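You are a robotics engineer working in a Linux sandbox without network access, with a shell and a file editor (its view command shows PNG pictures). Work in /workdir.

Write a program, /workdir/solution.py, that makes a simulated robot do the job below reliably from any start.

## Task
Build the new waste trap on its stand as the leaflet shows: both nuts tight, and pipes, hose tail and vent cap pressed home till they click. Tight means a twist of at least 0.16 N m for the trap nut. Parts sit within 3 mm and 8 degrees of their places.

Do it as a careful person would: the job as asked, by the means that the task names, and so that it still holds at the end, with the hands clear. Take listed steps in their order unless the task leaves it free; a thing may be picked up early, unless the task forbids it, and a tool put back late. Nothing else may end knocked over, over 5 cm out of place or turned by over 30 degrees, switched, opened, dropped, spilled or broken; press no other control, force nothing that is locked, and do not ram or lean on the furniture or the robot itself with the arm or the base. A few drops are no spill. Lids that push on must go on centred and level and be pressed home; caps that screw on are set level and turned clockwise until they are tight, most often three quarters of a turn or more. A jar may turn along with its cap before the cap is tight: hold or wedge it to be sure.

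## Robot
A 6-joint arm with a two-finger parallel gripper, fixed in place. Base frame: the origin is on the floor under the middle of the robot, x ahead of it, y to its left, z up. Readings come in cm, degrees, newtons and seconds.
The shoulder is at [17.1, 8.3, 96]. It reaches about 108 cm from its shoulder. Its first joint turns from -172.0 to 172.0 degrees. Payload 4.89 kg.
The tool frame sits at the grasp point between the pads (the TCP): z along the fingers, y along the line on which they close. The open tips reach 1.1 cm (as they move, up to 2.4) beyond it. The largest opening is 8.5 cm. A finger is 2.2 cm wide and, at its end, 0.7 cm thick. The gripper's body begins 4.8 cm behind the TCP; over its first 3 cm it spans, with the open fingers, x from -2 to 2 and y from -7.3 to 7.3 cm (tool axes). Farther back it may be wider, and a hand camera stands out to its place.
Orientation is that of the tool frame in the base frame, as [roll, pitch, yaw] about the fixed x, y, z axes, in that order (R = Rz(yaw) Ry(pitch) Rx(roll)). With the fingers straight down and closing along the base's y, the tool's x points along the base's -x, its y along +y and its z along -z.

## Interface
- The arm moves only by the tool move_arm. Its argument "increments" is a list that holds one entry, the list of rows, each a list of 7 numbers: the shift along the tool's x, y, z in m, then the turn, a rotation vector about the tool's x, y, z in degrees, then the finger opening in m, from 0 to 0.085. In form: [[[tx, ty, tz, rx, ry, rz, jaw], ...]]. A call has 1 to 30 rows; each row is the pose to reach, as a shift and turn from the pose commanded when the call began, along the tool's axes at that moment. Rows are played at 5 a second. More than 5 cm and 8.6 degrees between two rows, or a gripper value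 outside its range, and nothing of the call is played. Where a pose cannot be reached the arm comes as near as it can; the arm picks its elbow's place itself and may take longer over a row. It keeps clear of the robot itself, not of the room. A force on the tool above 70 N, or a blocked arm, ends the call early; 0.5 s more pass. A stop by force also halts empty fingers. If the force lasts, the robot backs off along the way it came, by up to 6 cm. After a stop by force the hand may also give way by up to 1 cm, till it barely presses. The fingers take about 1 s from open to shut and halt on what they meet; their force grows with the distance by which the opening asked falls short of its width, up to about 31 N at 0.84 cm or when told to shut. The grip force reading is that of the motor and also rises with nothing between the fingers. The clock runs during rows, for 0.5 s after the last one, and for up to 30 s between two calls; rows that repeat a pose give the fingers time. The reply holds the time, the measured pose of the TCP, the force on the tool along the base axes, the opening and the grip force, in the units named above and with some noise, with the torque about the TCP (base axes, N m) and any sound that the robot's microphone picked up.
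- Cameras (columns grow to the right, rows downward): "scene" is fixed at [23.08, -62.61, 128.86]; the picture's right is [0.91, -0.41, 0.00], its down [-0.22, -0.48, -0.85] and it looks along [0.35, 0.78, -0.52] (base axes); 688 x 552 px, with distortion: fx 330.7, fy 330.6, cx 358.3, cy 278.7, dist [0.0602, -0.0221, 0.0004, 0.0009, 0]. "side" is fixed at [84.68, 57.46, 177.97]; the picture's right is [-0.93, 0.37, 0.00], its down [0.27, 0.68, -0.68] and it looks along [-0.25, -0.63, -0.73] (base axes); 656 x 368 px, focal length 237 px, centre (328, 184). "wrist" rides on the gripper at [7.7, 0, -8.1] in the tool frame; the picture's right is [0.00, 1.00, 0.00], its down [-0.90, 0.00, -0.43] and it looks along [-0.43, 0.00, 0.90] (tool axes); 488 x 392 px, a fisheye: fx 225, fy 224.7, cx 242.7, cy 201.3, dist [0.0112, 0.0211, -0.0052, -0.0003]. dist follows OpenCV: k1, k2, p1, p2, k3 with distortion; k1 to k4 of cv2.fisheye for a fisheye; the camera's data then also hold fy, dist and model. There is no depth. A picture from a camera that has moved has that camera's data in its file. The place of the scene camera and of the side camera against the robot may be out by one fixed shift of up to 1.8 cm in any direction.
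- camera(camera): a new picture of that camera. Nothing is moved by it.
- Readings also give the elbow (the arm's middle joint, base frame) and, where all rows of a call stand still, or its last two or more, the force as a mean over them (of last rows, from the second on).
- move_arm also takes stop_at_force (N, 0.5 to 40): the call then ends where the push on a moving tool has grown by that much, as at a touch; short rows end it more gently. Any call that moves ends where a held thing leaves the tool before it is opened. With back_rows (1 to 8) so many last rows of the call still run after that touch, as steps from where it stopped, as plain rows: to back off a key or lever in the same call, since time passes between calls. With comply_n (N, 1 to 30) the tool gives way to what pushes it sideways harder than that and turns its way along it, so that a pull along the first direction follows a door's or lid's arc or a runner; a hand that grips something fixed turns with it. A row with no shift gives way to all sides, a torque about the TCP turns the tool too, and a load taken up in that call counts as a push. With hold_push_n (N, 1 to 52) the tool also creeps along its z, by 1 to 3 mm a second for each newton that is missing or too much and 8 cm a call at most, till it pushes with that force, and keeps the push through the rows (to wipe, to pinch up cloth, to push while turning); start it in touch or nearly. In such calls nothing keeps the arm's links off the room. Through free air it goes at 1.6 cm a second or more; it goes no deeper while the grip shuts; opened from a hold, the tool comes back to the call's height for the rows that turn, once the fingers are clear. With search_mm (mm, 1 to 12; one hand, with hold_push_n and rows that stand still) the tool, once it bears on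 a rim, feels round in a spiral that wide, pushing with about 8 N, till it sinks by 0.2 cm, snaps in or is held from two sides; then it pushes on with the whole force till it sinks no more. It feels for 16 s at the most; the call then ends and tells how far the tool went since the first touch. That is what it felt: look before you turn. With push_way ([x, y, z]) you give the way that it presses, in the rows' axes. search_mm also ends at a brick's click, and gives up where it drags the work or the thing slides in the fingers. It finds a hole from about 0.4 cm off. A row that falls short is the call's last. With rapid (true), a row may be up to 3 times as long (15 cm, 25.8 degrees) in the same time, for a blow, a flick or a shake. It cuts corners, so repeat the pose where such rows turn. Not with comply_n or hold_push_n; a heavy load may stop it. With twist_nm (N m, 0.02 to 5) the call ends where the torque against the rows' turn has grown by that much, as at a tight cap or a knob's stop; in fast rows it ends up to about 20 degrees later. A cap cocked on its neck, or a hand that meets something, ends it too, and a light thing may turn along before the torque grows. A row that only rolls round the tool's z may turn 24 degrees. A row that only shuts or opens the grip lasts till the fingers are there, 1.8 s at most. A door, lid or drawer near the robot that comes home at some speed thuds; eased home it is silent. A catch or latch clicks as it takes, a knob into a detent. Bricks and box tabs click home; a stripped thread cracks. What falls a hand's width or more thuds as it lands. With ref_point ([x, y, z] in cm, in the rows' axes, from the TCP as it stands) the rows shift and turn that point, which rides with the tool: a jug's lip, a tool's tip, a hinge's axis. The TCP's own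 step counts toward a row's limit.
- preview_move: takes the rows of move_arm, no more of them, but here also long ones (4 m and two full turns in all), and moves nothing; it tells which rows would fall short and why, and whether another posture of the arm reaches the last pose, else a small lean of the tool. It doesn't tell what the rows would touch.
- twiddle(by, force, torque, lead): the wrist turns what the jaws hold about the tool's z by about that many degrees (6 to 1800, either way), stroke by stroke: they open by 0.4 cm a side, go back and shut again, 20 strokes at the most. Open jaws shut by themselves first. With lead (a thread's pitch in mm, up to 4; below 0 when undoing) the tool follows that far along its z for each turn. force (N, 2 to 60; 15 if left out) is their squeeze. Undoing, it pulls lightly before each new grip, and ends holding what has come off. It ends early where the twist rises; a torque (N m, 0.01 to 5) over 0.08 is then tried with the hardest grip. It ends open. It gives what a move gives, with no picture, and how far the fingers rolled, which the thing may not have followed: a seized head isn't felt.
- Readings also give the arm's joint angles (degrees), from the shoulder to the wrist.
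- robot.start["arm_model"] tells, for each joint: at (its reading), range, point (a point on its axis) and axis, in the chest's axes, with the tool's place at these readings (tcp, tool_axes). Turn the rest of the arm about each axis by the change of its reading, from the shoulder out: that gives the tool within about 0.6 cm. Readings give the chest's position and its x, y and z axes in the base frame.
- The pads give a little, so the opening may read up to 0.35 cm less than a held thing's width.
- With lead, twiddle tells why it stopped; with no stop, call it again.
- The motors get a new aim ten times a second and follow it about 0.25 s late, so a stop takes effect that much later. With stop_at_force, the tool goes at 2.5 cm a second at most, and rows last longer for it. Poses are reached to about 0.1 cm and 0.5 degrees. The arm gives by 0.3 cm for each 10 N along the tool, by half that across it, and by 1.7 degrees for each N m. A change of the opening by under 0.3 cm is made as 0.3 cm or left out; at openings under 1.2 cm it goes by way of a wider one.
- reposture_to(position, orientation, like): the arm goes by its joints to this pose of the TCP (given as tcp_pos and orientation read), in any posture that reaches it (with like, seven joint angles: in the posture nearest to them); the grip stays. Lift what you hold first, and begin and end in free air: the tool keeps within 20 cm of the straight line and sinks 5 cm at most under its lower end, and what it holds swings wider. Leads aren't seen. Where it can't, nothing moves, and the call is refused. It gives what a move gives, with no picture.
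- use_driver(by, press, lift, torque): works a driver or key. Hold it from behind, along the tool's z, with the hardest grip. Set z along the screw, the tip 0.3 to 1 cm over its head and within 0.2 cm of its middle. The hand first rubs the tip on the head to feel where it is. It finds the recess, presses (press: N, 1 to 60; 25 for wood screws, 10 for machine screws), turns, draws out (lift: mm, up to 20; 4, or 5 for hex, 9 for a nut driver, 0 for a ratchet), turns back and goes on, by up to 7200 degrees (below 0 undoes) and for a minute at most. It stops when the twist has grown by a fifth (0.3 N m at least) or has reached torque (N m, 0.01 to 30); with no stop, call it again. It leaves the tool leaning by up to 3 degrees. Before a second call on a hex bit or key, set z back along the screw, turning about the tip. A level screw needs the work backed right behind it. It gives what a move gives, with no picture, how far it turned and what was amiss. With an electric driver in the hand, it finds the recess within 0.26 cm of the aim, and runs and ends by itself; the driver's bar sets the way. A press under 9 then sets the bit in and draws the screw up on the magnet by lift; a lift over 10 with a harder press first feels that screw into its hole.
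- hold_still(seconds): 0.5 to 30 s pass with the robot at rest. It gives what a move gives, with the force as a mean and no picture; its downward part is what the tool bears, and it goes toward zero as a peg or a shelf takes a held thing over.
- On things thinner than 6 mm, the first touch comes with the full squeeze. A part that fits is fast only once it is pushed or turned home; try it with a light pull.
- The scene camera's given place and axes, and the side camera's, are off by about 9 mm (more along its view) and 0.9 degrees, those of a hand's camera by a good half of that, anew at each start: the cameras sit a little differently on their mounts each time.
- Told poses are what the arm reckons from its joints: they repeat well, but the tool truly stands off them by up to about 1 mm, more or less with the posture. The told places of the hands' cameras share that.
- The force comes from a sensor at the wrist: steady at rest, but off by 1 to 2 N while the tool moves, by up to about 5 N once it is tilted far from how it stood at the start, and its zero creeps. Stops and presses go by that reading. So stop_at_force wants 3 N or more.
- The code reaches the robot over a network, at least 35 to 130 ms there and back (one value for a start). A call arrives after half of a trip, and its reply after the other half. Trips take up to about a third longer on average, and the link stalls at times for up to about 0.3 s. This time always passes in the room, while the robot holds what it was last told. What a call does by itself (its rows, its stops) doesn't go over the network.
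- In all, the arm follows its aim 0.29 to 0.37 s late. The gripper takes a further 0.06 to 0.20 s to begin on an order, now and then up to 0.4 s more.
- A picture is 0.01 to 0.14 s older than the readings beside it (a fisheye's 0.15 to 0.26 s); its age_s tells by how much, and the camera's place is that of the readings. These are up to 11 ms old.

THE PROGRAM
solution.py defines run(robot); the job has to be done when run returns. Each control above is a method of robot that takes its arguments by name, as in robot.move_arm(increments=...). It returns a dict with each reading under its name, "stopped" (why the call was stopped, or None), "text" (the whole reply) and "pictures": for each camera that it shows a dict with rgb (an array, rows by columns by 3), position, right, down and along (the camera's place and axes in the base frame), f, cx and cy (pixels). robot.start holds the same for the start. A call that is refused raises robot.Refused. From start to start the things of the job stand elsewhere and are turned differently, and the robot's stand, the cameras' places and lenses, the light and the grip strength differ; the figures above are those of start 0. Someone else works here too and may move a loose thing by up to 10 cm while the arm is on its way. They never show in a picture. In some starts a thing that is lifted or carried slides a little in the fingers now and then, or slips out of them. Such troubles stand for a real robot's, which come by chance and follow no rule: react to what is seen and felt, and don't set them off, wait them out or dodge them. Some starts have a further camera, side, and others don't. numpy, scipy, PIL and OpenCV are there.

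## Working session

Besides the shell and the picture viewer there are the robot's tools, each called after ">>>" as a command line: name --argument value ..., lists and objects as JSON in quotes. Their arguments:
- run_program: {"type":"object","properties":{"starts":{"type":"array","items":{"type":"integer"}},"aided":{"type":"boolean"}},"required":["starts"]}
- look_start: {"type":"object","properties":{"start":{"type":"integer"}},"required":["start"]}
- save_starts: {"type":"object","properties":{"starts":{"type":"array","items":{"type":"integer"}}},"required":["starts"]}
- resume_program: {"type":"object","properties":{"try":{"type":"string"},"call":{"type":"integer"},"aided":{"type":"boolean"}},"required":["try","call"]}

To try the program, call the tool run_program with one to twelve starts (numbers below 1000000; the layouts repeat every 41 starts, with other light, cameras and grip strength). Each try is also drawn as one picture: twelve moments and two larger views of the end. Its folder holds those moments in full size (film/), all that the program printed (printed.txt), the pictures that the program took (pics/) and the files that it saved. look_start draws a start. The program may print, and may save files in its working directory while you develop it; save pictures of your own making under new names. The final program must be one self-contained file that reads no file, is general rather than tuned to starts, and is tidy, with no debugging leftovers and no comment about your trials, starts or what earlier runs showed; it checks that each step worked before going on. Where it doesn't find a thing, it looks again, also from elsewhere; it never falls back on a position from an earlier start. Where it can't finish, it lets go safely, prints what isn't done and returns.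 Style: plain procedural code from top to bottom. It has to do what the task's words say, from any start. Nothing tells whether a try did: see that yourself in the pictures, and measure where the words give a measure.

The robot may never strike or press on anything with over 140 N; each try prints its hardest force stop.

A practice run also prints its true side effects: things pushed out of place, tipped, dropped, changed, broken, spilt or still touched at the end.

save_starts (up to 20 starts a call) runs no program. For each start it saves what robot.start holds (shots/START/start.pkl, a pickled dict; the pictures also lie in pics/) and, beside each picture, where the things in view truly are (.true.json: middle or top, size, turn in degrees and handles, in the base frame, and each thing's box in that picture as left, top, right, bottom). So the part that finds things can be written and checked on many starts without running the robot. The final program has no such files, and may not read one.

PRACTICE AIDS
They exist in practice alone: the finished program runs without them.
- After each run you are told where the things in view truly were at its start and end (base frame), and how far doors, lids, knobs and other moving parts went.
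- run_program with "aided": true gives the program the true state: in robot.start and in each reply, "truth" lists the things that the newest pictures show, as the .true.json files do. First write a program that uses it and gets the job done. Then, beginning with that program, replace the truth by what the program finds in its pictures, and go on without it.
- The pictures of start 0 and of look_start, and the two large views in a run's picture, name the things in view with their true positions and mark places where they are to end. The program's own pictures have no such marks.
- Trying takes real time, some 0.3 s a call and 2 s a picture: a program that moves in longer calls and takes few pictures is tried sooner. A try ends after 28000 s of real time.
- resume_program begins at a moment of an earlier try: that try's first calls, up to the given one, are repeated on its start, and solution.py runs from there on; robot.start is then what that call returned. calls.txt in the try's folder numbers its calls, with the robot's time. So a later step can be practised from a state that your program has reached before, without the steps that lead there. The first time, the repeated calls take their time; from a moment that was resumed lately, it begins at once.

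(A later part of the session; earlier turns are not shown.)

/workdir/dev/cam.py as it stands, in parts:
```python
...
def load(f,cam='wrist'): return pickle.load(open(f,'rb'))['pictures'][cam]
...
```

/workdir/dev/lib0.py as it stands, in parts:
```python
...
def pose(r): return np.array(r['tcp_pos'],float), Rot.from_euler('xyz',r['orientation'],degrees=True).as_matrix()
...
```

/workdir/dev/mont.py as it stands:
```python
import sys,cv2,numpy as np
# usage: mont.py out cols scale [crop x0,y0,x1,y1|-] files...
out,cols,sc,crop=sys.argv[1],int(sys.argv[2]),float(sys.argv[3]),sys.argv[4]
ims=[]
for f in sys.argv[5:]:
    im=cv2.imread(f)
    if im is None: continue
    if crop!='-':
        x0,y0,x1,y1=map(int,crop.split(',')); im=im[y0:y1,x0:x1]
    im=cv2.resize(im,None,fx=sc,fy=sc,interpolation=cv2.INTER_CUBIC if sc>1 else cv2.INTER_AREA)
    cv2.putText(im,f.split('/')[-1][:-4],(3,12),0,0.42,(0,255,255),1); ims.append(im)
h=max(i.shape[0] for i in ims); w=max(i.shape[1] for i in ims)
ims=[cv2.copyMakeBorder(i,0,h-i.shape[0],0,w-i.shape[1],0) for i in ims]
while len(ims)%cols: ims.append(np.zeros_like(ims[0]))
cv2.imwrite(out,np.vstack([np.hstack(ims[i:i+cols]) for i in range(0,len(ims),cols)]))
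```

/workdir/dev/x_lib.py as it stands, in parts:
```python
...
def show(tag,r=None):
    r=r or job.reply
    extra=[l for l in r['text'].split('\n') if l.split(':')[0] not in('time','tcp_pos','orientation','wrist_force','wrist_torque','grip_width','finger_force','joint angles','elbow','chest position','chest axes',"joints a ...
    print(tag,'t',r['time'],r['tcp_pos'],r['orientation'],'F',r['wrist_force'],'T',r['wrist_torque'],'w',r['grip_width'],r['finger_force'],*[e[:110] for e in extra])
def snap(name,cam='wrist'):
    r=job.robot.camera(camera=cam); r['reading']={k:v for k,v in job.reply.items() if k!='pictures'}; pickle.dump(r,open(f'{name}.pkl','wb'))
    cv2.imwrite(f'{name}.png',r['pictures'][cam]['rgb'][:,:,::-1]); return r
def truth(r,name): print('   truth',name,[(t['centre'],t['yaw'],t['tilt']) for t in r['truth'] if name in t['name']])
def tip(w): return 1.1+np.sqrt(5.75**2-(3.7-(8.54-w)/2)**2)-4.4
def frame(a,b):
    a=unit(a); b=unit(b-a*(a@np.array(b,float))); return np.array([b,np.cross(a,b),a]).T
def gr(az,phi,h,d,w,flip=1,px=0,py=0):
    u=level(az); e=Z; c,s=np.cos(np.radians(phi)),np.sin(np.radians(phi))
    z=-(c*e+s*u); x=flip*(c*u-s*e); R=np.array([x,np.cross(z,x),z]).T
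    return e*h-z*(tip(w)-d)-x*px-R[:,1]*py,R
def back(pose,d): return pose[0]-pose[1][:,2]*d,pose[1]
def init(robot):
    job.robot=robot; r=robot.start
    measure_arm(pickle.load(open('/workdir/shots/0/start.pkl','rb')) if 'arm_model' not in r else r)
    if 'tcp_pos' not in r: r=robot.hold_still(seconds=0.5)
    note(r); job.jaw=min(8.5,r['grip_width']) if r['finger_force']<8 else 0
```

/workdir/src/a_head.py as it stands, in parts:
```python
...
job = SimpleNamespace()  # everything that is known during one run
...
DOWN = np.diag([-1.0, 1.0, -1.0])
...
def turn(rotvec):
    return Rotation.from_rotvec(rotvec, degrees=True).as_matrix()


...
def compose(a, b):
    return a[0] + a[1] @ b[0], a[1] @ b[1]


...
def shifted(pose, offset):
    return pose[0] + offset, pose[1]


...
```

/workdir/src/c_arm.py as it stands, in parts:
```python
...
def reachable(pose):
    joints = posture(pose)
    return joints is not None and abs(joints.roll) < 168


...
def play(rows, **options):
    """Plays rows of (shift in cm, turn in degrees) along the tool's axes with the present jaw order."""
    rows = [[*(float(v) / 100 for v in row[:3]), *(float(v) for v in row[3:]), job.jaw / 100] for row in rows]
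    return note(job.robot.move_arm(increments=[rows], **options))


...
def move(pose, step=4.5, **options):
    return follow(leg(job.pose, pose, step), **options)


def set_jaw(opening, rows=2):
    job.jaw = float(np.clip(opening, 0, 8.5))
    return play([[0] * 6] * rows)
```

>>> resume_program --try "013_start0" --call 189 --aided true

```text
start 0: the program ran to its end; ended at 601 s after 98 calls; force stops 0; side effects: none; picture: runs/016_start0/film.png
truly, at the start (base frame, cm): red seal middle [58.1, 5.6, 76.5], turned -90.0 degrees; red seal middle [58.1, -3.6, 76.5], turned -90.0 degrees; waste gasket middle [58.1, 24.5, 76.5], turned -90.0 degrees; waste bowl middle [86.7, 32.0, 76.5], turned 82.0 degrees; basket strainer middle [67.6, 36.5, 77.0], turned 170.0 degrees; blue check valve middle [81.0, -38.6, 76.4], turned -13.0 degrees; yellow vent float middle [80.6, -15.4, 76.3], turned -79.0 degrees; trap nut middle [56.1, 15.9, 76.1], turned 111.0 degrees; trap nut middle [56.0, -14.2, 76.1], turned -112.0 degrees; inlet pipe middle [70.6, 21.1, 76.8], turned 178.0 degrees; hose tail middle [68.2, -12.4, 76.5], turned -4.0 degrees; outlet tee middle [57.1, -32.5, 77.1], turned -127.0 degrees; vent cap middle [53.9, -23.1, 76.6], turned 174.0 degrees
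truly, at the end (base frame, cm): waste gasket middle [71.7, 5.9, 92.3], turned 0.0 degrees; waste bowl middle [67.5, 7.3, 78.5], turned 85.0 degrees; basket strainer middle [73.1, 5.7, 94.6], turned 170.0 degrees; trap nut middle [73.4, 6.0, 86.0], turned -102.0 degrees; trap nut middle [73.6, -3.2, 86.0], turned 35.0 degrees; inlet pipe middle [73.4, 8.3, 87.6], turned -89.0 degrees; hose tail middle [72.9, 11.2, 93.1], turned 131.0 degrees; outlet tee middle [73.4, -4.8, 88.7], turned -98.0 degrees; vent cap middle [73.0, -3.6, 95.1], turned 98.0 degrees; trap bend stand middle [73.5, 1.4, 80.6], turned -89.0 degrees; teal work board middle [67.6, 1.0, 76.2], turned -90.0 degrees; waste trap leaflet middle [95.6, -4.5, 87.3], turned -88.0 degrees
97.0], 95.0, 0)]
down t 516.2 [73.12, -3.55, 98.46] [179.9, -0.1, 90.0] F [0.4, -0.5, -0.5] T [0.09, 0.06, 0.03] w 3.48 31.2 stopped in row 7: the force on the tool changed by as much as was asked; the commanded pose now lies on the ro
   truth cap [([73.1, -3.4, 96.4], 95.0, 0)]
push6 t 518.2 [73.07, -3.53, 97.69] [-179.7, 0.1, 90.0] F [0.9, -0.4, 0.1] T [0.09, 0.08, 0.02] w 3.48 30.7 mean force: [0.9, -0.47, 1.08]
push10 t 520.2 [73.11, -3.5, 97.64] [179.9, 0.1, 90.0] F [0.4, -0.8, 9.4] T [0.15, 0.02, 0.03] w 3.48 30.6 mean force: [0.06, -0.52, 8.87]
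push14 t 522.1 [73.13, -3.57, 97.61] [179.7, 0.0, 90.0] F [0.2, 0.4, 13.6] T [0.21, -0.03, 0.04] w 3.48 31.2 mean force: [-0.22, -0.08, 12.84]
push18 t 524.0 [73.19, -3.55, 97.53] [179.6, 0.0, 90.0] F [-0.1, 0.3, 16.9] T [0.13, -0.03, 0.04] w 3.48 30.9 mean force: [0.02, -0.06, 16.59]
   truth cap [([73.0, -3.6, 95.1], 98.0, 25)]
shut t 538.5 [58.1, 26.72, 78.8] [179.9, -0.3, -180.0] F [0.0, -0.5, 0.3] T [0.05, 0.05, 0.01] w 1.33 30.6 mean force: [0.16, -0.69, 0.16]
   truth gasket [([72.9, 5.7, 93.2], 0.0, 0)]
down t 549.3 [70.98, 5.68, 94.62] [-179.9, 0.1, -89.8] F [0.4, -0.8, 0.4] T [0.11, 0.04, 0.03] w 1.33 30.6 stopped in row 14: the force on the tool changed by as much as was asked; the commanded pose now lies on the r
   truth gasket [([72.9, 5.7, 92.3], 0.0, 0)]
   truth gasket [([72.9, 5.7, 92.3], 0.0, 0)]
True
   truth bowl [([86.7, 32.0, 76.5], 82.0, 59)]
shut t 564.0 [88.74, 31.99, 78.16] [179.9, -3.9, -179.9] F [0.4, -0.4, -0.2] T [0.07, 0.07, 0.02] w 7.71 30.6 mean force: [0.48, -0.41, -0.26]
   truth bowl [([86.7, 32.0, 79.5], 82.0, 59)]
True
   truth bowl [([73.2, 5.7, 95.5], 75.0, 1)]
down t 573.6 [72.76, 5.7, 97.63] [-179.5, 55.2, -179.5] F [1.6, -3.8, 1.6] T [0.29, 0.22, 0.44] w 7.71 30.7 stopped in row 7: the force on the tool changed by as much as was asked; the commanded pose now lies on the ro
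   truth bowl [([73.3, 5.7, 95.0], 75.0, 0)]
   truth bowl [([67.5, 7.3, 78.5], 85.0, 180)]
shut t 586.7 [67.55, 36.48, 80.18] [-179.9, 0.1, 179.8] F [-0.3, -0.6, -0.3] T [0.07, 0.0, 0.03] w 1.57 30.9 mean force: [0.15, -0.45, -0.31]
   truth strainer [([73.1, 5.7, 97.5], 170.0, 1)]
down t 597.8 [73.08, 5.69, 97.81] [179.9, -0.4, -179.7] F [0.7, -0.3, 0.6] T [0.06, 0.09, 0.04] w 1.57 30.8 stopped in row 22: the force on the tool changed by as much as was asked; the commanded pose now lies on the r
   truth strainer [([73.1, 5.7, 94.6], 170.0, 1)]
   truth strainer [([73.1, 5.7, 94.6], 170.0, 0)]
```

```bash
cd /workdir && d=$(ls -d runs/016*); cut -c1-170 $d/printed.txt | head -42; tail -1 $d/calls.txt; python dev/mont.py /tmp/m.png 6 1 80,0,410,330 $d/tail{0,1,2,3,4,5}.png $d/cap{2,4}.png $d/gasket{2,4}.png $d/bowl{0,1,2,3,4}.png $d/strainer{2,3,4}.png
```

```text
True
   truth tail [([68.3, -12.1, 76.5], 86.0, 90)]
shut t 453.2 [69.16, -12.21, 77.93] [179.9, -45.0, 175.9] F [0.3, 2.1, -1.2] T [-0.16, 0.18, 0.25] w 2.84 31.2 mean force: [0.13, 2.17, -0.94]
   truth tail [([68.3, -12.3, 78.4], 83.0, 91)]
True
   truth tail [([73.2, 11.9, 95.4], 137.0, 0)]
down t 466.7 [71.95, 12.58, 94.66] [179.6, 44.9, 149.7] F [1.1, -3.7, 1.8] T [0.41, 0.12, 0.28] w 2.84 30.4 stopped in row 14: the force on the tool changed by as much as
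   truth tail [([73.2, 11.9, 93.8], 137.0, 0)]
   truth tail [([72.9, 11.2, 93.1], 130.0, 24)]
touch t 481.3 [73.06, 11.88, 98.07] [180.0, -0.2, -90.1] F [0.7, -0.4, 0.9] T [0.05, 0.07, 0.02] w 0.0 21.2 stopped in row 17: the force on the tool changed by as much as
push6 t 483.2 [73.07, 11.88, 98.05] [-179.9, -0.2, -90.1] F [-0.1, -0.6, 6.1] T [0.04, 0.09, 0.04] w 0.0 21.5 mean force: [0.13, -0.45, 5.26]
push10 t 485.1 [73.07, 11.87, 98.04] [-179.9, -0.3, -90.1] F [-0.6, -0.6, 9.8] T [0.01, 0.12, 0.05] w 0.0 21.3 mean force: [-0.46, -0.33, 9.52]
push14 t 487.1 [73.07, 11.85, 98.02] [-179.8, -0.4, -90.1] F [-0.9, -0.4, 14.0] T [-0.03, 0.19, 0.06] w 0.0 21.3 mean force: [-0.99, -0.28, 13.28]
push18 t 489.0 [73.06, 11.81, 98.01] [-179.8, -0.4, -90.0] F [-1.7, -0.4, 18.1] T [-0.08, 0.18, 0.07] w 0.0 21.0 mean force: [-1.55, -0.17, 17.22]
push22 t 490.9 [73.04, 11.81, 97.99] [-179.7, -0.6, -90.1] F [-1.5, -2.8, 21.9] T [-0.11, 0.16, 0.06] w 0.0 21.4 mean force: [-1.03, -2.05, 21.18]
push26 t 492.8 [73.06, 11.8, 97.98] [-179.7, -0.7, -90.1] F [-3.3, -2.2, 26.3] T [-0.16, 0.31, 0.07] w 0.0 21.4 mean force: [-3.61, -2.01, 25.46]
push32 t 494.8 [73.05, 11.79, 97.96] [-179.5, -0.8, -90.1] F [-2.2, -2.6, 32.0] T [-0.24, 0.29, 0.05] w 0.0 20.8 mean force: [-2.58, -2.46, 30.77]
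   truth tail [([72.9, 11.2, 93.0], 131.0, 25)]
shut t 506.9 [54.61, -22.49, 78.72] [-180.0, 0.0, 180.0] F [0.4, -0.5, 0.2] T [0.07, 0.06, 0.03] w 3.48 30.7 mean force: [0.46, -0.41, 0.22]
   truth cap [([73.1, -3.5, 97.0], 95.0, 0)]
down t 516.2 [73.12, -3.55, 98.46] [179.9, -0.1, 90.0] F [0.4, -0.5, -0.5] T [0.09, 0.06, 0.03] w 3.48 31.2 stopped in row 7: the force on the tool changed by as much as 
   truth cap [([73.1, -3.4, 96.4], 95.0, 0)]
push6 t 518.2 [73.07, -3.53, 97.69] [-179.7, 0.1, 90.0] F [0.9, -0.4, 0.1] T [0.09, 0.08, 0.02] w 3.48 30.7 mean force: [0.9, -0.47, 1.08]
push10 t 520.2 [73.11, -3.5, 97.64] [179.9, 0.1, 90.0] F [0.4, -0.8, 9.4] T [0.15, 0.02, 0.03] w 3.48 30.6 mean force: [0.06, -0.52, 8.87]
push14 t 522.1 [73.13, -3.57, 97.61] [179.7, 0.0, 90.0] F [0.2, 0.4, 13.6] T [0.21, -0.03, 0.04] w 3.48 31.2 mean force: [-0.22, -0.08, 12.84]
push18 t 524.0 [73.19, -3.55, 97.53] [179.6, 0.0, 90.0] F [-0.1, 0.3, 16.9] T [0.13, -0.03, 0.04] w 3.48 30.9 mean force: [0.02, -0.06, 16.59]
   truth cap [([73.0, -3.6, 95.1], 98.0, 25)]
shut t 538.5 [58.1, 26.72, 78.8] [179.9, -0.3, -180.0] F [0.0, -0.5, 0.3] T [0.05, 0.05, 0.01] w 1.33 30.6 mean force: [0.16, -0.69, 0.16]
   truth gasket [([72.9, 5.7, 93.2], 0.0, 0)]
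down t 549.3 [70.98, 5.68, 94.62] [-179.9, 0.1, -89.8] F [0.4, -0.8, 0.4] T [0.11, 0.04, 0.03] w 1.33 30.6 stopped in row 14: the force on the tool changed by as much as 
   truth gasket [([72.9, 5.7, 92.3], 0.0, 0)]
   truth gasket [([72.9, 5.7, 92.3], 0.0, 0)]
True
   truth bowl [([86.7, 32.0, 76.5], 82.0, 59)]
shut t 564.0 [88.74, 31.99, 78.16] [179.9, -3.9, -179.9] F [0.4, -0.4, -0.2] T [0.07, 0.07, 0.02] w 7.71 30.6 mean force: [0.48, -0.41, -0.26]
   truth bowl [([86.7, 32.0, 79.5], 82.0, 59)]
True
   truth bowl [([73.2, 5.7, 95.5], 75.0, 1)]
down t 573.6 [72.76, 5.7, 97.63] [-179.5, 55.2, -179.5] F [1.6, -3.8, 1.6] T [0.29, 0.22, 0.44] w 7.71 30.7 stopped in row 7: the force on the tool changed by as much as 
   truth bowl [([73.3, 5.7, 95.0], 75.0, 0)]
   truth bowl [([67.5, 7.3, 78.5], 85.0, 180)]
shut t 586.7 [67.55, 36.48, 80.18] [-179.9, 0.1, 179.8] F [-0.3, -0.6, -0.3] T [0.07, 0.0, 0.03] w 1.57 30.9 mean force: [0.15, -0.45, -0.31]
287 600.8 s camera
```

View /tmp/m.png

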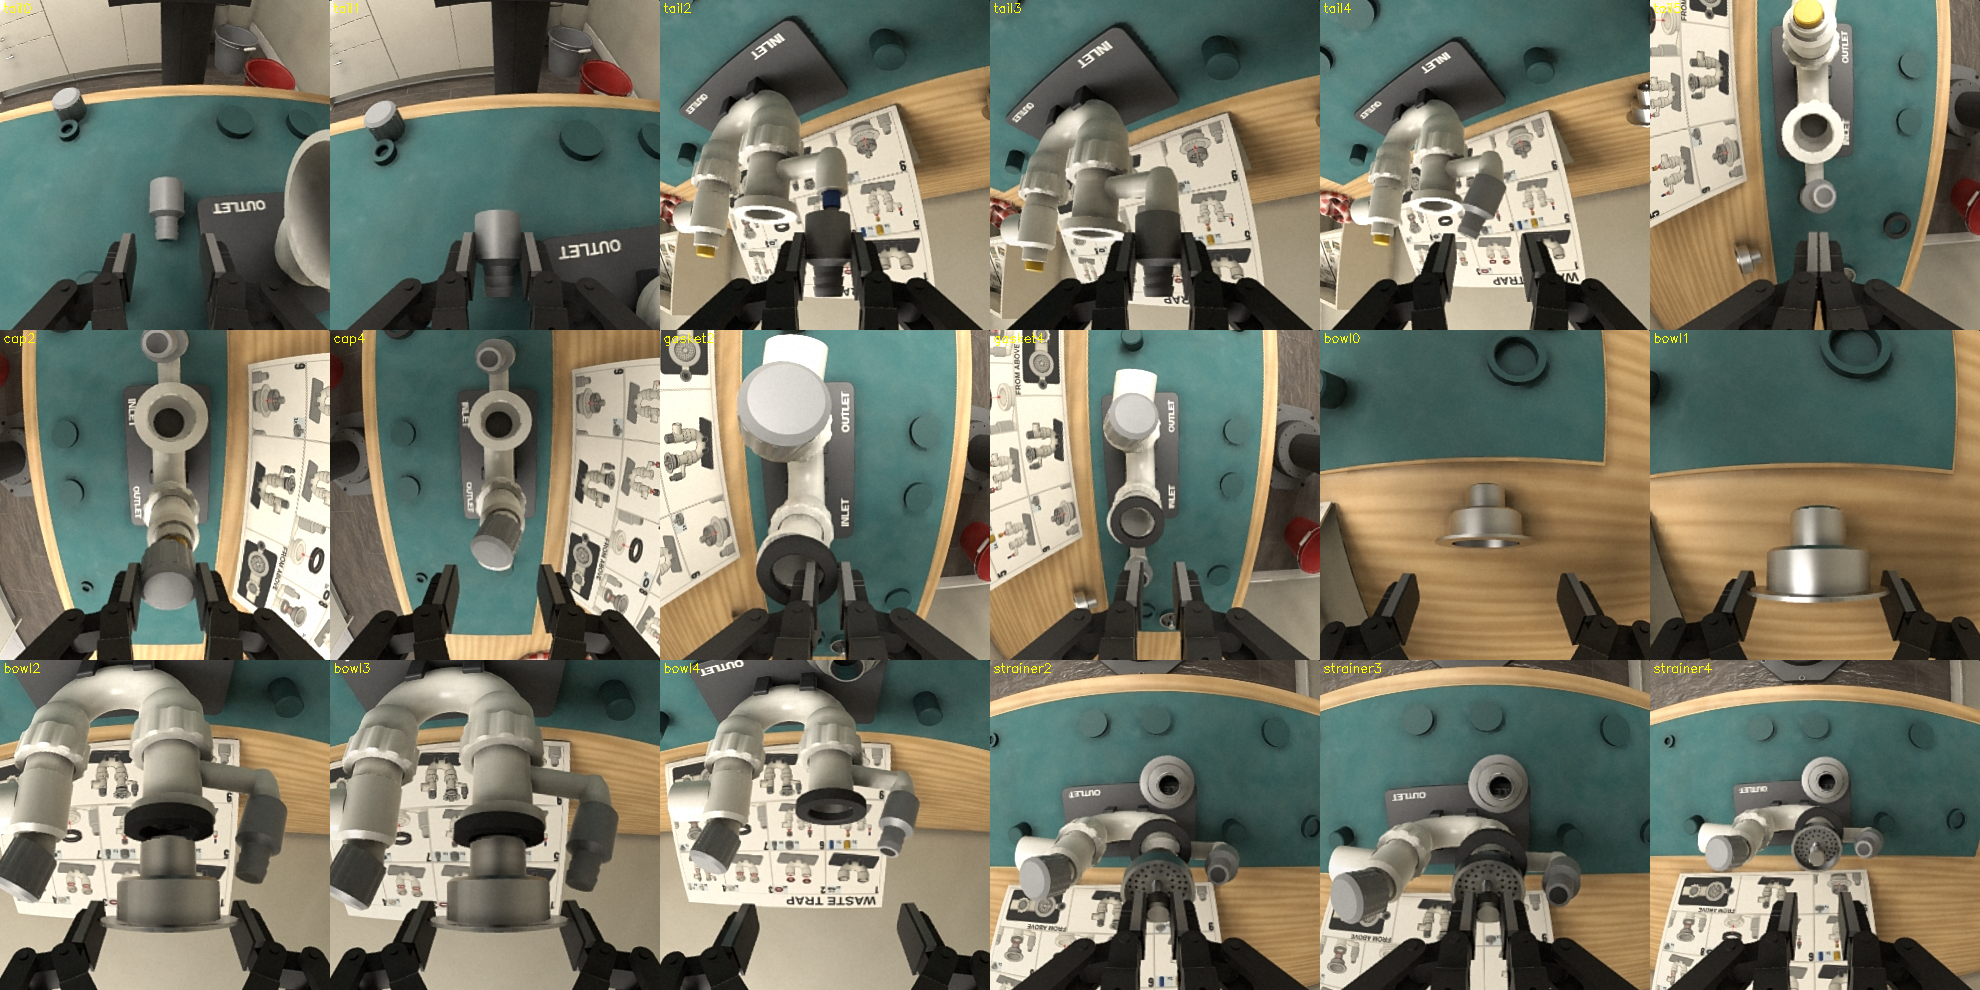

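```bash
cd /workdir && python - <<'E'
import pickle
for n in 'tail0 tail3 tail4 tail5 cap3 cap4 gasket3 gasket4 bowl2 bowl3 bowl4 strainer2 strainer4'.split():
    q=pickle.load(open(f'runs/016_start0/{n}.pkl','rb'))
    print(n,[(t['name'][-5:],t['centre'],t['yaw']) for t in q['truth'] if t['name'][-5:] in('stand','t tee',' pipe')])
E
grep -n "" runs/016_start0/calls.txt | sed -n 190,215p | cut -d: -f2 | tr '\n' ';'
cat > dev/body.py <<'E'
def down(d,force,step=.15,**kw):
    return move(shifted(job.pose,-Z*d),step,stop_at_force=force,**kw)
def up(z): return move((job.pose[0]*[1,1,0]+[0,0,z],job.pose[1]))
def over(pose,z):
    up(z); return move((pose[0]*[1,1,0]+[0,0,z],pose[1]))
def way(): return [float(v) for v in job.pose[1].T@-Z]
def press(fs):
    for f in fs:
        r=play([[0]*6]*6,hold_push_n=f); show('push%d'%f)
        if 'heard' in r['text']: return True
def where(name): return np.array([t for t in snap('s','scene')['truth'] if name in t['name']][0]['centre'])
def seek(f,mm):
    r=play([[0]*6]*3,hold_push_n=f,search_mm=mm,push_way=way()); show('seek'); print(r['stopped']); print(r['text'][-300:])
def run(robot):
    init(robot); job.jaw=0
    riser=np.array([73.08,11.88,91.25]); stub=np.array([73.04,-3.5,93.95]); sock=np.array([73.08,5.66,91.9])
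    name='tail'; seek(8,3); truth(snap(name+'3'),name)
    set_jaw(4); move(back(job.pose,5),2); truth(snap(name+'4'),name)
    job.jaw=0; g=(riser+Z*9,turn(Z*90)@DOWN); over(g,103); move(g); down(6,3); show('touch'); press((6,10,14,18,22,26,32)); up(103); truth(snap(name+'5'),name)
    name='cap'; c=where(name); G=gr(0,0,3.1,1.2,3.5); g=compose((c*[1,1,0]+Z*75.1,turn(Z*180)),G); job.jaw=5
    over(g,103); move(back(g,4)); move(g,1,stop_at_force=6); set_jaw(0,3); show('shut'); T=compose((stub+Z*1.4,turn(Z*90)),G)
    over(T,105); move(T,2,rest=2); truth(snap(name+'2'),name); down(4,3); show('down'); truth(snap(name+'3'),name); seek(8,3); truth(snap(name+'3'),name)
    press((10,14,18)); set_jaw(5); up(103); truth(snap(name+'4'),name)
    job.jaw=0; g=(stub+Z*7,turn(Z*90)@DOWN); move(g); down(6,3); show('touch'); press((14,18,22,26,32)); up(103); r=snap(name+'5'); truth(r,name); truth(r,'stand'); truth(r,'tee')
E
cat src/a_head.py src/c_arm.py dev/x_lib.py dev/body.py > solution.py
```

```text
tail0 [(' pipe', [73.1, 8.0, 87.6], -90.0), ('t tee', [73.0, -5.1, 88.6], -92.0), ('stand', [73.1, 1.1, 80.6], -90.0)]
tail3 [(' pipe', [73.4, 8.3, 87.6], -89.0), ('t tee', [73.4, -4.8, 88.7], -98.0), ('stand', [73.5, 1.4, 80.6], -89.0)]
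tail4 [(' pipe', [73.4, 8.3, 87.6], -89.0), ('t tee', [73.4, -4.8, 88.7], -98.0), ('stand', [73.5, 1.4, 80.6], -89.0)]
tail5 [(' pipe', [73.4, 8.3, 87.6], -89.0), ('t tee', [73.4, -4.8, 88.7], -98.0), ('stand', [73.5, 1.4, 80.6], -89.0)]
cap3 [(' pipe', [73.4, 8.3, 87.6], -89.0), ('t tee', [73.3, -4.8, 88.7], -98.0), ('stand', [73.5, 1.4, 80.6], -89.0)]
cap4 [(' pipe', [73.4, 8.3, 87.6], -89.0), ('t tee', [73.4, -4.8, 88.7], -98.0), ('stand', [73.5, 1.4, 80.6], -89.0)]
gasket3 [(' pipe', [73.4, 8.3, 87.6], -89.0), ('t tee', [73.4, -4.8, 88.7], -98.0), ('stand', [73.5, 1.4, 80.6], -89.0)]
gasket4 [(' pipe', [73.4, 8.3, 87.6], -89.0), ('t tee', [73.4, -4.8, 88.7], -98.0), ('stand', [73.5, 1.4, 80.6], -89.0)]
bowl2 [(' pipe', [73.4, 8.3, 87.6], -89.0), ('t tee', [73.4, -4.8, 88.7], -98.0), ('stand', [73.5, 1.4, 80.6], -89.0)]
bowl3 [(' pipe', [73.4, 8.3, 87.6], -89.0), ('t tee', [73.4, -4.8, 88.7], -98.0), ('stand', [73.5, 1.4, 80.6], -89.0)]
bowl4 [(' pipe', [73.4, 8.3, 87.6], -89.0), ('t tee', [73.4, -4.8, 88.7], -98.0), ('stand', [73.5, 1.4, 80.6], -89.0)]
strainer2 [(' pipe', [73.4, 8.3, 87.6], -89.0), ('t tee', [73.4, -4.8, 88.7], -98.0), ('stand', [73.5, 1.4, 80.6], -89.0)]
strainer4 [(' pipe', [73.4, 8.3, 87.6], -89.0), ('t tee', [73.4, -4.8, 88.7], -98.0), ('stand', [73.5, 1.4, 80.6], -89.0)]
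190 440.9 s camera;191 442.1 s move_arm;192 446.1 s move_arm;193 448.1 s move_arm;194 448.1 s camera;195 451.5 s move_arm;196 453.2 s move_arm;197 454.6 s move_arm;198 454.6 s camera;199 455.9 s move_arm;200 457.3 s move_arm;201 461.2 s move_arm;202 463.4 s move_arm;203 463.4 s camera;204 466.7 s move_arm;205 466.7 s camera;206 468.1 s move_arm;207 469.6 s move_arm;208 469.7 s camera;209 471.0 s move_arm;210 476.1 s move_arm;211 477.2 s move_arm;212 481.3 s move_arm;213 483.2 s move_arm;214 485.1 s move_arm;215 487.1 s move_arm;
```

```bash
cd /workdir && python - <<'E'
import pickle
for n in 'tail0 tail1 tail2'.split():
    q=pickle.load(open(f'runs/016_start0/{n}.pkl','rb'))
    print(n,[(t['name'][-5:],t['centre'],t['yaw']) for t in q['truth'] if t['name'][-5:] in('stand','t tee',' pipe')],q['reading']['tcp_pos'],q['reading']['wrist_force'])
q=pickle.load(open(f'runs/013_start0/float4.pkl','rb'));print([(t['name'][-5:],t['centre'],t['yaw']) for t in q['truth'] if t['name'][-5:] in('stand','t tee',' pipe')])
E
python dev/mont.py /tmp/m.png 3 1.3 - runs/016_start0/tail{0,1}.png runs/007_start0/g_2.png
```

```text
tail0 [(' pipe', [73.1, 8.0, 87.6], -90.0), ('t tee', [73.0, -5.1, 88.6], -92.0), ('stand', [73.1, 1.1, 80.6], -90.0)] [73.36, -12.4, 82.11] [0.0, 1.6, -0.9]
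tail1 [(' pipe', [73.1, 8.1, 87.6], -90.0), ('t tee', [73.0, -5.0, 88.7], -93.0), ('stand', [73.1, 1.1, 80.6], -90.0)] [69.17, -12.35, 79.71] [2.4, -6.0, -6.7]
tail2 [(' pipe', [73.4, 8.3, 87.6], -89.0), ('t tee', [73.4, -4.8, 88.7], -98.0), ('stand', [73.5, 1.4, 80.6], -89.0)] [71.92, 12.61, 96.25] [1.0, -3.0, 0.8]
[(' pipe', [73.1, 8.0, 87.6], -90.0), ('t tee', [73.0, -5.0, 88.7], -94.0), ('stand', [73.1, 1.1, 80.6], -90.0)]
```

View /tmp/m.png

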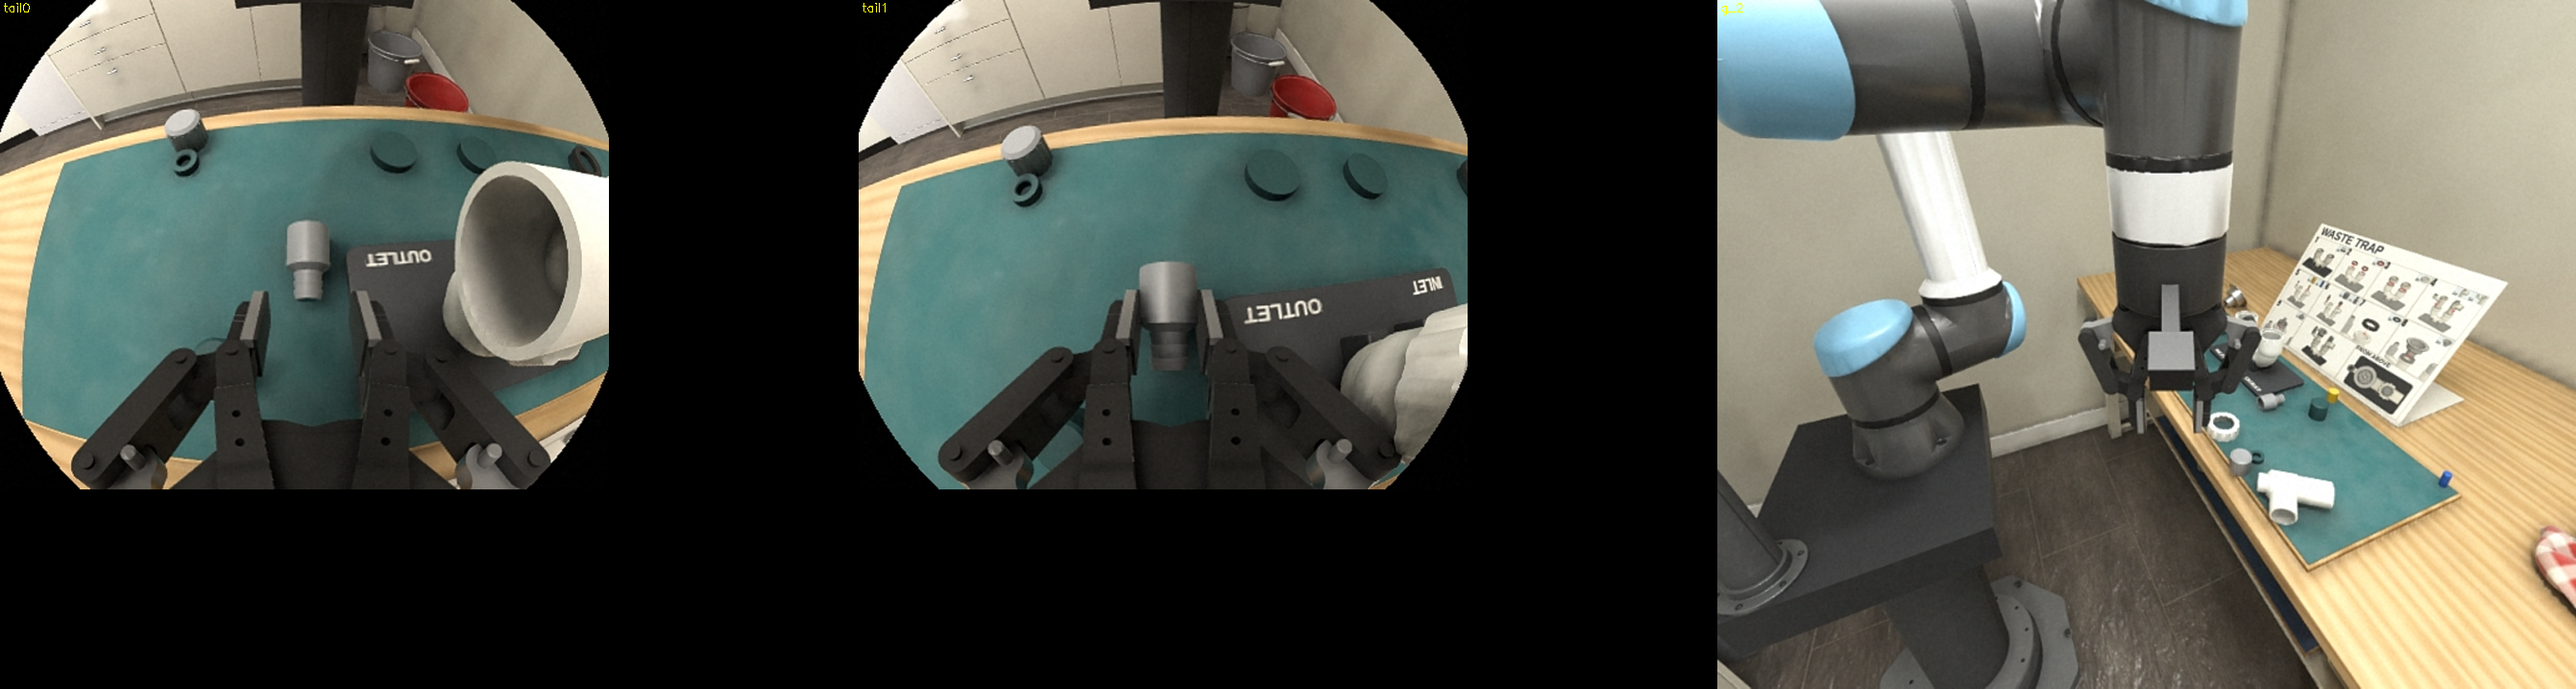

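```bash
cd /workdir && python - <<'E'
s=open('dev/body.py').read()
s=s.replace("riser=np.array([73.08,11.88,91.25]); stub=np.array([73.04,-3.5,93.95]); sock=np.array([73.08,5.66,91.9])","riser=np.array([73.33,12.2,91.25]); stub=np.array([73.5,-3.3,93.95]); sock=np.array([73.42,6.0,91.9])")
s=s.replace("name='tail'; seek(8,3)","name='tail'; seek(8,5)")
s=s.replace("print(r['stopped']); print(r['text'][-300:])","print(r['stopped'])")
s+='''    name='gasket'; c=where(name); G=(np.array([0,2.14,.25+tip(1.3)]),DOWN); g=compose((c*[1,1,0]+Z*76.1,turn(Z*0)),G); job.jaw=2.4
    over(g,103); move(back(g,4)); move(g,1,stop_at_force=6); set_jaw(0,3); show('shut'); T=compose((sock+Z*.8,turn(Z*90)),G)
    over(T,103); move(T,2,rest=2); truth(snap(name+'2'),name); down(2,3,.08); show('down'); truth(snap(name+'3'),name)
    set_jaw(2); up(103); truth(snap(name+'4'),name)
    name='bowl'; P=(np.array([84.80,31.99,75.30]),frame([.857,0,.515],Z)); G=gr(0,55,4.53,.8,8); g=compose(P,G); job.jaw=8.5; print(reachable(g))
    over(g,103); move(back(g,6)); move(g,1,stop_at_force=6); set_jaw(0,3); show('shut'); move(shifted(job.pose,Z*3),1)
    T=compose((sock+Z*1.4,turn(Z*180)),G); print(reachable(T))
    over(T,106); move(T,2,rest=2); truth(snap(name+'2'),name); down(4,3); show('down'); r=snap(name+'3'); truth(r,name); truth(r,'gasket'); seek(6,3); r=snap(name+'3'); truth(r,name); truth(r,'gasket')
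    set_jaw(8.5); move(back(job.pose,5),2); truth(snap(name+'4'),name)
    name='strainer'; c=where(name); G=gr(0,0,3.8,1.2,1.58); g=compose((c*[1,1,0]+Z*75.1,turn(Z*180)),G); job.jaw=3
    over(g,105); move(back(g,4)); move(g,1,stop_at_force=6); set_jaw(0,3); show('shut'); T=compose((sock+Z*3.7,turn(Z*180)),G)
    over(T,105); move(T,2,rest=2); truth(snap(name+'2'),name); down(4,3); show('down'); truth(snap(name+'3'),name)
    set_jaw(2.6); up(106); truth(snap(name+'4'),name)
'''
open('dev/body.py','w').write(s)
E
cat src/a_head.py src/c_arm.py dev/x_lib.py dev/body.py > solution.py
```

```text
(no output)
```

>>> resume_program --try "016_start0" --call 204 --aided true

```text
start 0: the program ran to its end; ended at 657 s after 89 calls; force stops 0; side effects: none; picture: runs/017_start0/film.png
truly, at the start (base frame, cm): red seal middle [58.1, 5.6, 76.5], turned -90.0 degrees; red seal middle [58.1, -3.6, 76.5], turned -90.0 degrees; waste gasket middle [58.1, 24.5, 76.5], turned -90.0 degrees; waste bowl middle [86.7, 32.0, 76.5], turned 82.0 degrees; basket strainer middle [67.6, 36.5, 77.0], turned 170.0 degrees; blue check valve middle [81.0, -38.6, 76.4], turned -13.0 degrees; yellow vent float middle [80.6, -15.4, 76.3], turned -79.0 degrees; trap nut middle [56.1, 15.9, 76.1], turned 111.0 degrees; trap nut middle [56.0, -14.2, 76.1], turned -112.0 degrees; inlet pipe middle [70.6, 21.1, 76.8], turned 178.0 degrees; hose tail middle [68.2, -12.4, 76.5], turned -4.0 degrees; outlet tee middle [57.1, -32.5, 77.1], turned -127.0 degrees; vent cap middle [53.9, -23.1, 76.6], turned 174.0 degrees
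truly, at the end (base frame, cm): waste gasket middle [73.4, 6.0, 92.4], turned 1.0 degrees; waste bowl middle [73.4, 6.0, 93.0], turned 76.0 degrees; basket strainer middle [73.5, 6.0, 95.0], turned 169.0 degrees; trap nut middle [73.4, 6.0, 86.0], turned -102.0 degrees; trap nut middle [73.6, -3.2, 86.0], turned 35.0 degrees; inlet pipe middle [73.2, 8.3, 87.7], turned -86.0 degrees; hose tail middle [73.0, 12.1, 92.7], turned 140.0 degrees; outlet tee middle [73.6, -4.8, 88.6], turned -89.0 degrees; vent cap middle [73.6, -3.2, 94.1], turned 95.0 degrees; trap bend stand middle [73.5, 1.4, 80.6], turned -89.0 degrees; teal work board middle [67.6, 1.0, 76.2], turned -90.0 degrees; waste trap leaflet middle [95.6, -4.5, 87.3], turned -88.0 degrees
by as much as was asked; the commanded pose now lies on the r
push14 t 558.8 [73.63, -3.26, 98.05] [-179.9, 0.2, -90.0] F [-0.5, 0.5, 13.7] T [-0.01, 0.17, 0.02] w 0.0 20.4 mean force: [-0.38, 0.16, 12.68]
push18 t 560.7 [73.63, -3.26, 98.04] [-179.7, 0.1, -90.0] F [0.1, -0.3, 17.6] T [0.05, 0.19, 0.02] w 0.0 20.8 mean force: [-0.42, 0.01, 17.1]
push22 t 562.6 [73.64, -3.28, 97.95] [-179.6, 0.1, -90.0] F [-0.2, -0.2, 21.3] T [0.04, 0.09, 0.02] w 0.0 21.2 mean force: [-0.36, -0.11, 20.48] heard: snap
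   truth cap [([73.6, -3.2, 94.1], 95.0, 0)]
   truth stand [([73.5, 1.4, 80.6], -89.0, 0)]
   truth tee [([73.6, -4.8, 88.6], -89.0, 0)]
shut t 574.7 [58.08, 26.57, 78.73] [-179.8, 0.2, -179.9] F [0.0, -0.4, 0.2] T [0.05, 0.03, 0.03] w 1.33 30.7 mean force: [0.35, -0.6, 0.1]
   truth gasket [([73.2, 6.0, 93.2], -1.0, 1)]
down t 585.5 [71.29, 5.93, 94.68] [179.9, -0.5, -90.2] F [0.4, -0.1, 0.6] T [-0.05, 0.06, 0.02] w 1.33 31.1 stopped in row 14: the force on the tool changed by as much as was asked; the commanded pose now lies on the r
   truth gasket [([73.2, 5.9, 92.4], -1.0, 1)]
   truth gasket [([73.2, 5.9, 92.5], -1.0, 1)]
True
shut t 600.5 [88.79, 31.97, 78.22] [-179.9, -3.7, -179.9] F [0.1, 0.0, -0.5] T [0.02, 0.04, 0.04] w 7.71 30.6 mean force: [0.19, -0.09, -0.32]
True
   truth bowl [([73.5, 6.0, 95.4], 75.0, 1)]
down t 610.1 [73.05, 6.02, 97.59] [180.0, 54.9, -179.8] F [0.9, -4.0, -0.2] T [0.3, 0.2, 0.47] w 7.71 31.2 stopped in row 6: the force on the tool changed by as much as was asked; the commanded pose now lies on the ro
   truth bowl [([73.5, 6.1, 94.9], 75.0, 1)]
   truth gasket [([73.4, 6.0, 92.5], -1.0, 2)]
seek t 629.1 [73.16, 6.12, 95.62] [-179.3, 55.2, -179.3] F [-1.5, -8.5, 6.1] T [0.06, 0.29, 0.57] w 7.71 30.4 mean force: [0.77, -4.82, 5.54] the tool went since the first touch: [0.1, 0.16, -0.01]
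None
   truth bowl [([73.6, 6.1, 93.0], 75.0, 1)]
   truth gasket [([73.5, 6.1, 92.4], 0.0, 1)]
   truth bowl [([73.4, 6.0, 93.0], 76.0, 0)]
shut t 643.4 [67.6, 36.48, 80.18] [-179.8, -0.1, -179.9] F [0.4, -0.1, -0.4] T [0.04, 0.09, 0.02] w 1.57 31.2 mean force: [0.45, -0.11, -0.29]
   truth strainer [([73.4, 6.0, 97.6], 169.0, 0)]
down t 654.2 [73.44, 5.95, 98.21] [-179.9, 0.4, 179.6] F [0.7, -0.6, 0.1] T [0.09, 0.05, 0.03] w 1.57 30.7 stopped in row 20: the force on the tool changed by as much as was asked; the commanded pose now lies on the r
   truth strainer [([73.5, 6.0, 95.0], 169.0, 0)]
   truth strainer [([73.5, 6.0, 95.0], 169.0, 0)]
```

```bash
cd /workdir && d=$(ls -d runs/017*); cut -c1-260 $d/printed.txt | head -42; tail -1 $d/calls.txt; python dev/mont.py /tmp/m.png 5 1 80,0,410,330 $d/tail{3,5}.png $d/cap{4,5}.png $d/gasket4.png $d/bowl{2,3,4}.png $d/strainer{2,4}.png
```

```text
seek t 472.4 [71.93, 13.08, 93.48] [179.5, 45.7, 149.3] F [0.8, -3.5, 3.6] T [0.3, 0.14, 0.24] w 2.84 30.8 mean force: [0.7, -2.92, 7.1] the tool went since the first touch: [0.02, 0.48, -1.17] heard: pop stopped in row 3: it sank and bears again, or is held f
stopped in row 3: it sank and bears again, or is held from two sides; the commanded pose is now the measured one
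   truth tail [([73.2, 12.4, 92.7], 137.0, 1)]
   truth tail [([73.2, 12.4, 92.7], 137.0, 2)]
touch t 487.9 [73.33, 12.22, 97.55] [179.9, -0.2, -90.0] F [0.5, -0.1, 1.3] T [0.04, 0.08, 0.02] w 0.0 21.2 stopped in row 21: the force on the tool changed by as much as was asked; the commanded pose now lies on the r
push6 t 489.9 [73.35, 12.23, 97.47] [180.0, -0.2, -90.0] F [0.2, -0.4, 6.0] T [0.05, 0.07, 0.02] w 0.0 21.4 mean force: [0.4, -0.31, 4.82]
push10 t 491.8 [73.35, 12.24, 97.42] [-179.9, -0.2, -90.0] F [0.8, -0.3, 9.9] T [0.06, 0.09, 0.02] w 0.0 21.0 mean force: [0.67, -0.17, 9.22]
push14 t 493.7 [73.36, 12.26, 97.36] [-179.8, -0.2, -90.0] F [0.7, -0.4, 14.1] T [0.02, 0.07, 0.02] w 0.0 21.4 mean force: [0.59, -0.07, 12.69]
push18 t 495.6 [73.4, 12.24, 97.29] [-179.8, -0.2, -90.0] F [0.6, -0.3, 18.1] T [0.02, 0.11, 0.02] w 0.0 21.2 mean force: [0.34, -0.21, 16.77]
push22 t 497.6 [73.39, 12.24, 97.19] [-179.6, -0.2, -90.0] F [0.7, -1.1, 22.0] T [0.01, 0.1, -0.02] w 0.0 20.9 mean force: [0.84, -0.77, 20.74] heard: snap
   truth tail [([73.2, 12.4, 92.6], 137.0, 2)]
shut t 509.6 [54.58, -22.51, 79.43] [-179.9, 0.0, -179.9] F [0.1, -0.1, 1.0] T [0.07, 0.06, 0.02] w 3.48 31.3 mean force: [0.29, -0.37, 0.48]
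   truth cap [([73.6, -3.3, 96.8], 95.0, 0)]
down t 521.4 [73.56, -3.32, 97.05] [179.9, 0.1, 90.0] F [0.7, -0.8, 0.8] T [0.13, 0.11, 0.02] w 3.48 30.8 stopped in row 20: the force on the tool changed by as much as was asked; the commanded pose now lies on the r
   truth cap [([73.6, -3.2, 94.3], 95.0, 0)]
seek t 538.8 [73.58, -3.12, 97.01] [179.7, 0.4, 88.9] F [-1.8, -2.8, 8.2] T [-0.01, 0.12, 0.02] w 3.48 30.4 mean force: [0.17, -0.53, 7.54] the tool went since the first touch: [0.05, 0.18, -0.01]
None
   truth cap [([73.6, -3.1, 94.3], 94.0, 0)]
push10 t 540.8 [73.57, -3.15, 96.99] [179.7, 0.3, 89.7] F [-0.6, -3.0, 10.0] T [-0.01, 0.12, 0.02] w 3.48 30.9 mean force: [-0.88, -3.04, 9.68]
push14 t 542.7 [73.65, -3.19, 96.88] [179.9, 0.3, 89.7] F [-2.7, -3.3, 13.7] T [-0.03, 0.31, 0.02] w 3.48 30.7 mean force: [-2.2, -3.36, 12.6] heard: snap
   truth cap [([73.6, -3.2, 94.2], 95.0, 0)]
touch t 556.8 [73.6, -3.25, 98.08] [179.9, 0.2, -90.0] F [0.6, 0.0, 0.2] T [0.01, 0.1, 0.02] w 0.0 21.1 stopped in row 22: the force on the tool changed by as much as was asked; the commanded pose now lies on the r
push14 t 558.8 [73.63, -3.26, 98.05] [-179.9, 0.2, -90.0] F [-0.5, 0.5, 13.7] T [-0.01, 0.17, 0.02] w 0.0 20.4 mean force: [-0.38, 0.16, 12.68]
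push18 t 560.7 [73.63, -3.26, 98.04] [-179.7, 0.1, -90.0] F [0.1, -0.3, 17.6] T [0.05, 0.19, 0.02] w 0.0 20.8 mean force: [-0.42, 0.01, 17.1]
push22 t 562.6 [73.64, -3.28, 97.95] [-179.6, 0.1, -90.0] F [-0.2, -0.2, 21.3] T [0.04, 0.09, 0.02] w 0.0 21.2 mean force: [-0.36, -0.11, 20.48] heard: snap
   truth cap [([73.6, -3.2, 94.1], 95.0, 0)]
   truth stand [([73.5, 1.4, 80.6], -89.0, 0)]
   truth tee [([73.6, -4.8, 88.6], -89.0, 0)]
shut t 574.7 [58.08, 26.57, 78.73] [-179.8, 0.2, -179.9] F [0.0, -0.4, 0.2] T [0.05, 0.03, 0.03] w 1.33 30.7 mean force: [0.35, -0.6, 0.1]
   truth gasket [([73.2, 6.0, 93.2], -1.0, 1)]
down t 585.5 [71.29, 5.93, 94.68] [179.9, -0.5, -90.2] F [0.4, -0.1, 0.6] T [-0.05, 0.06, 0.02] w 1.33 31.1 stopped in row 14: the force on the tool changed by as much as was asked; the commanded pose now lies on the r
   truth gasket [([73.2, 5.9, 92.4], -1.0, 1)]
   truth gasket [([73.2, 5.9, 92.5], -1.0, 1)]
True
shut t 600.5 [88.79, 31.97, 78.22] [-179.9, -3.7, -179.9] F [0.1, 0.0, -0.5] T [0.02, 0.04, 0.04] w 7.71 30.6 mean force: [0.19, -0.09, -0.32]
True
   truth bowl [([73.5, 6.0, 95.4], 75.0, 1)]
down t 610.1 [73.05, 6.02, 97.59] [180.0, 54.9, -179.8] F [0.9, -4.0, -0.2] T [0.3, 0.2, 0.47] w 7.71 31.2 stopped in row 6: the force on the tool changed by as much as was asked; the commanded pose now lies on the ro
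   truth bowl [([73.5, 6.1, 94.9], 75.0, 1)]
   truth gasket [([73.4, 6.0, 92.5], -1.0, 2)]
seek t 629.1 [73.16, 6.12, 95.62] [-179.3, 55.2, -179.3] F [-1.5, -8.5, 6.1] T [0.06, 0.29, 0.57] w 7.71 30.4 mean force: [0.77, -4.82, 5.54] the tool went since the first touch: [0.1, 0.16, -0.01]
None
293 657.2 s camera
```

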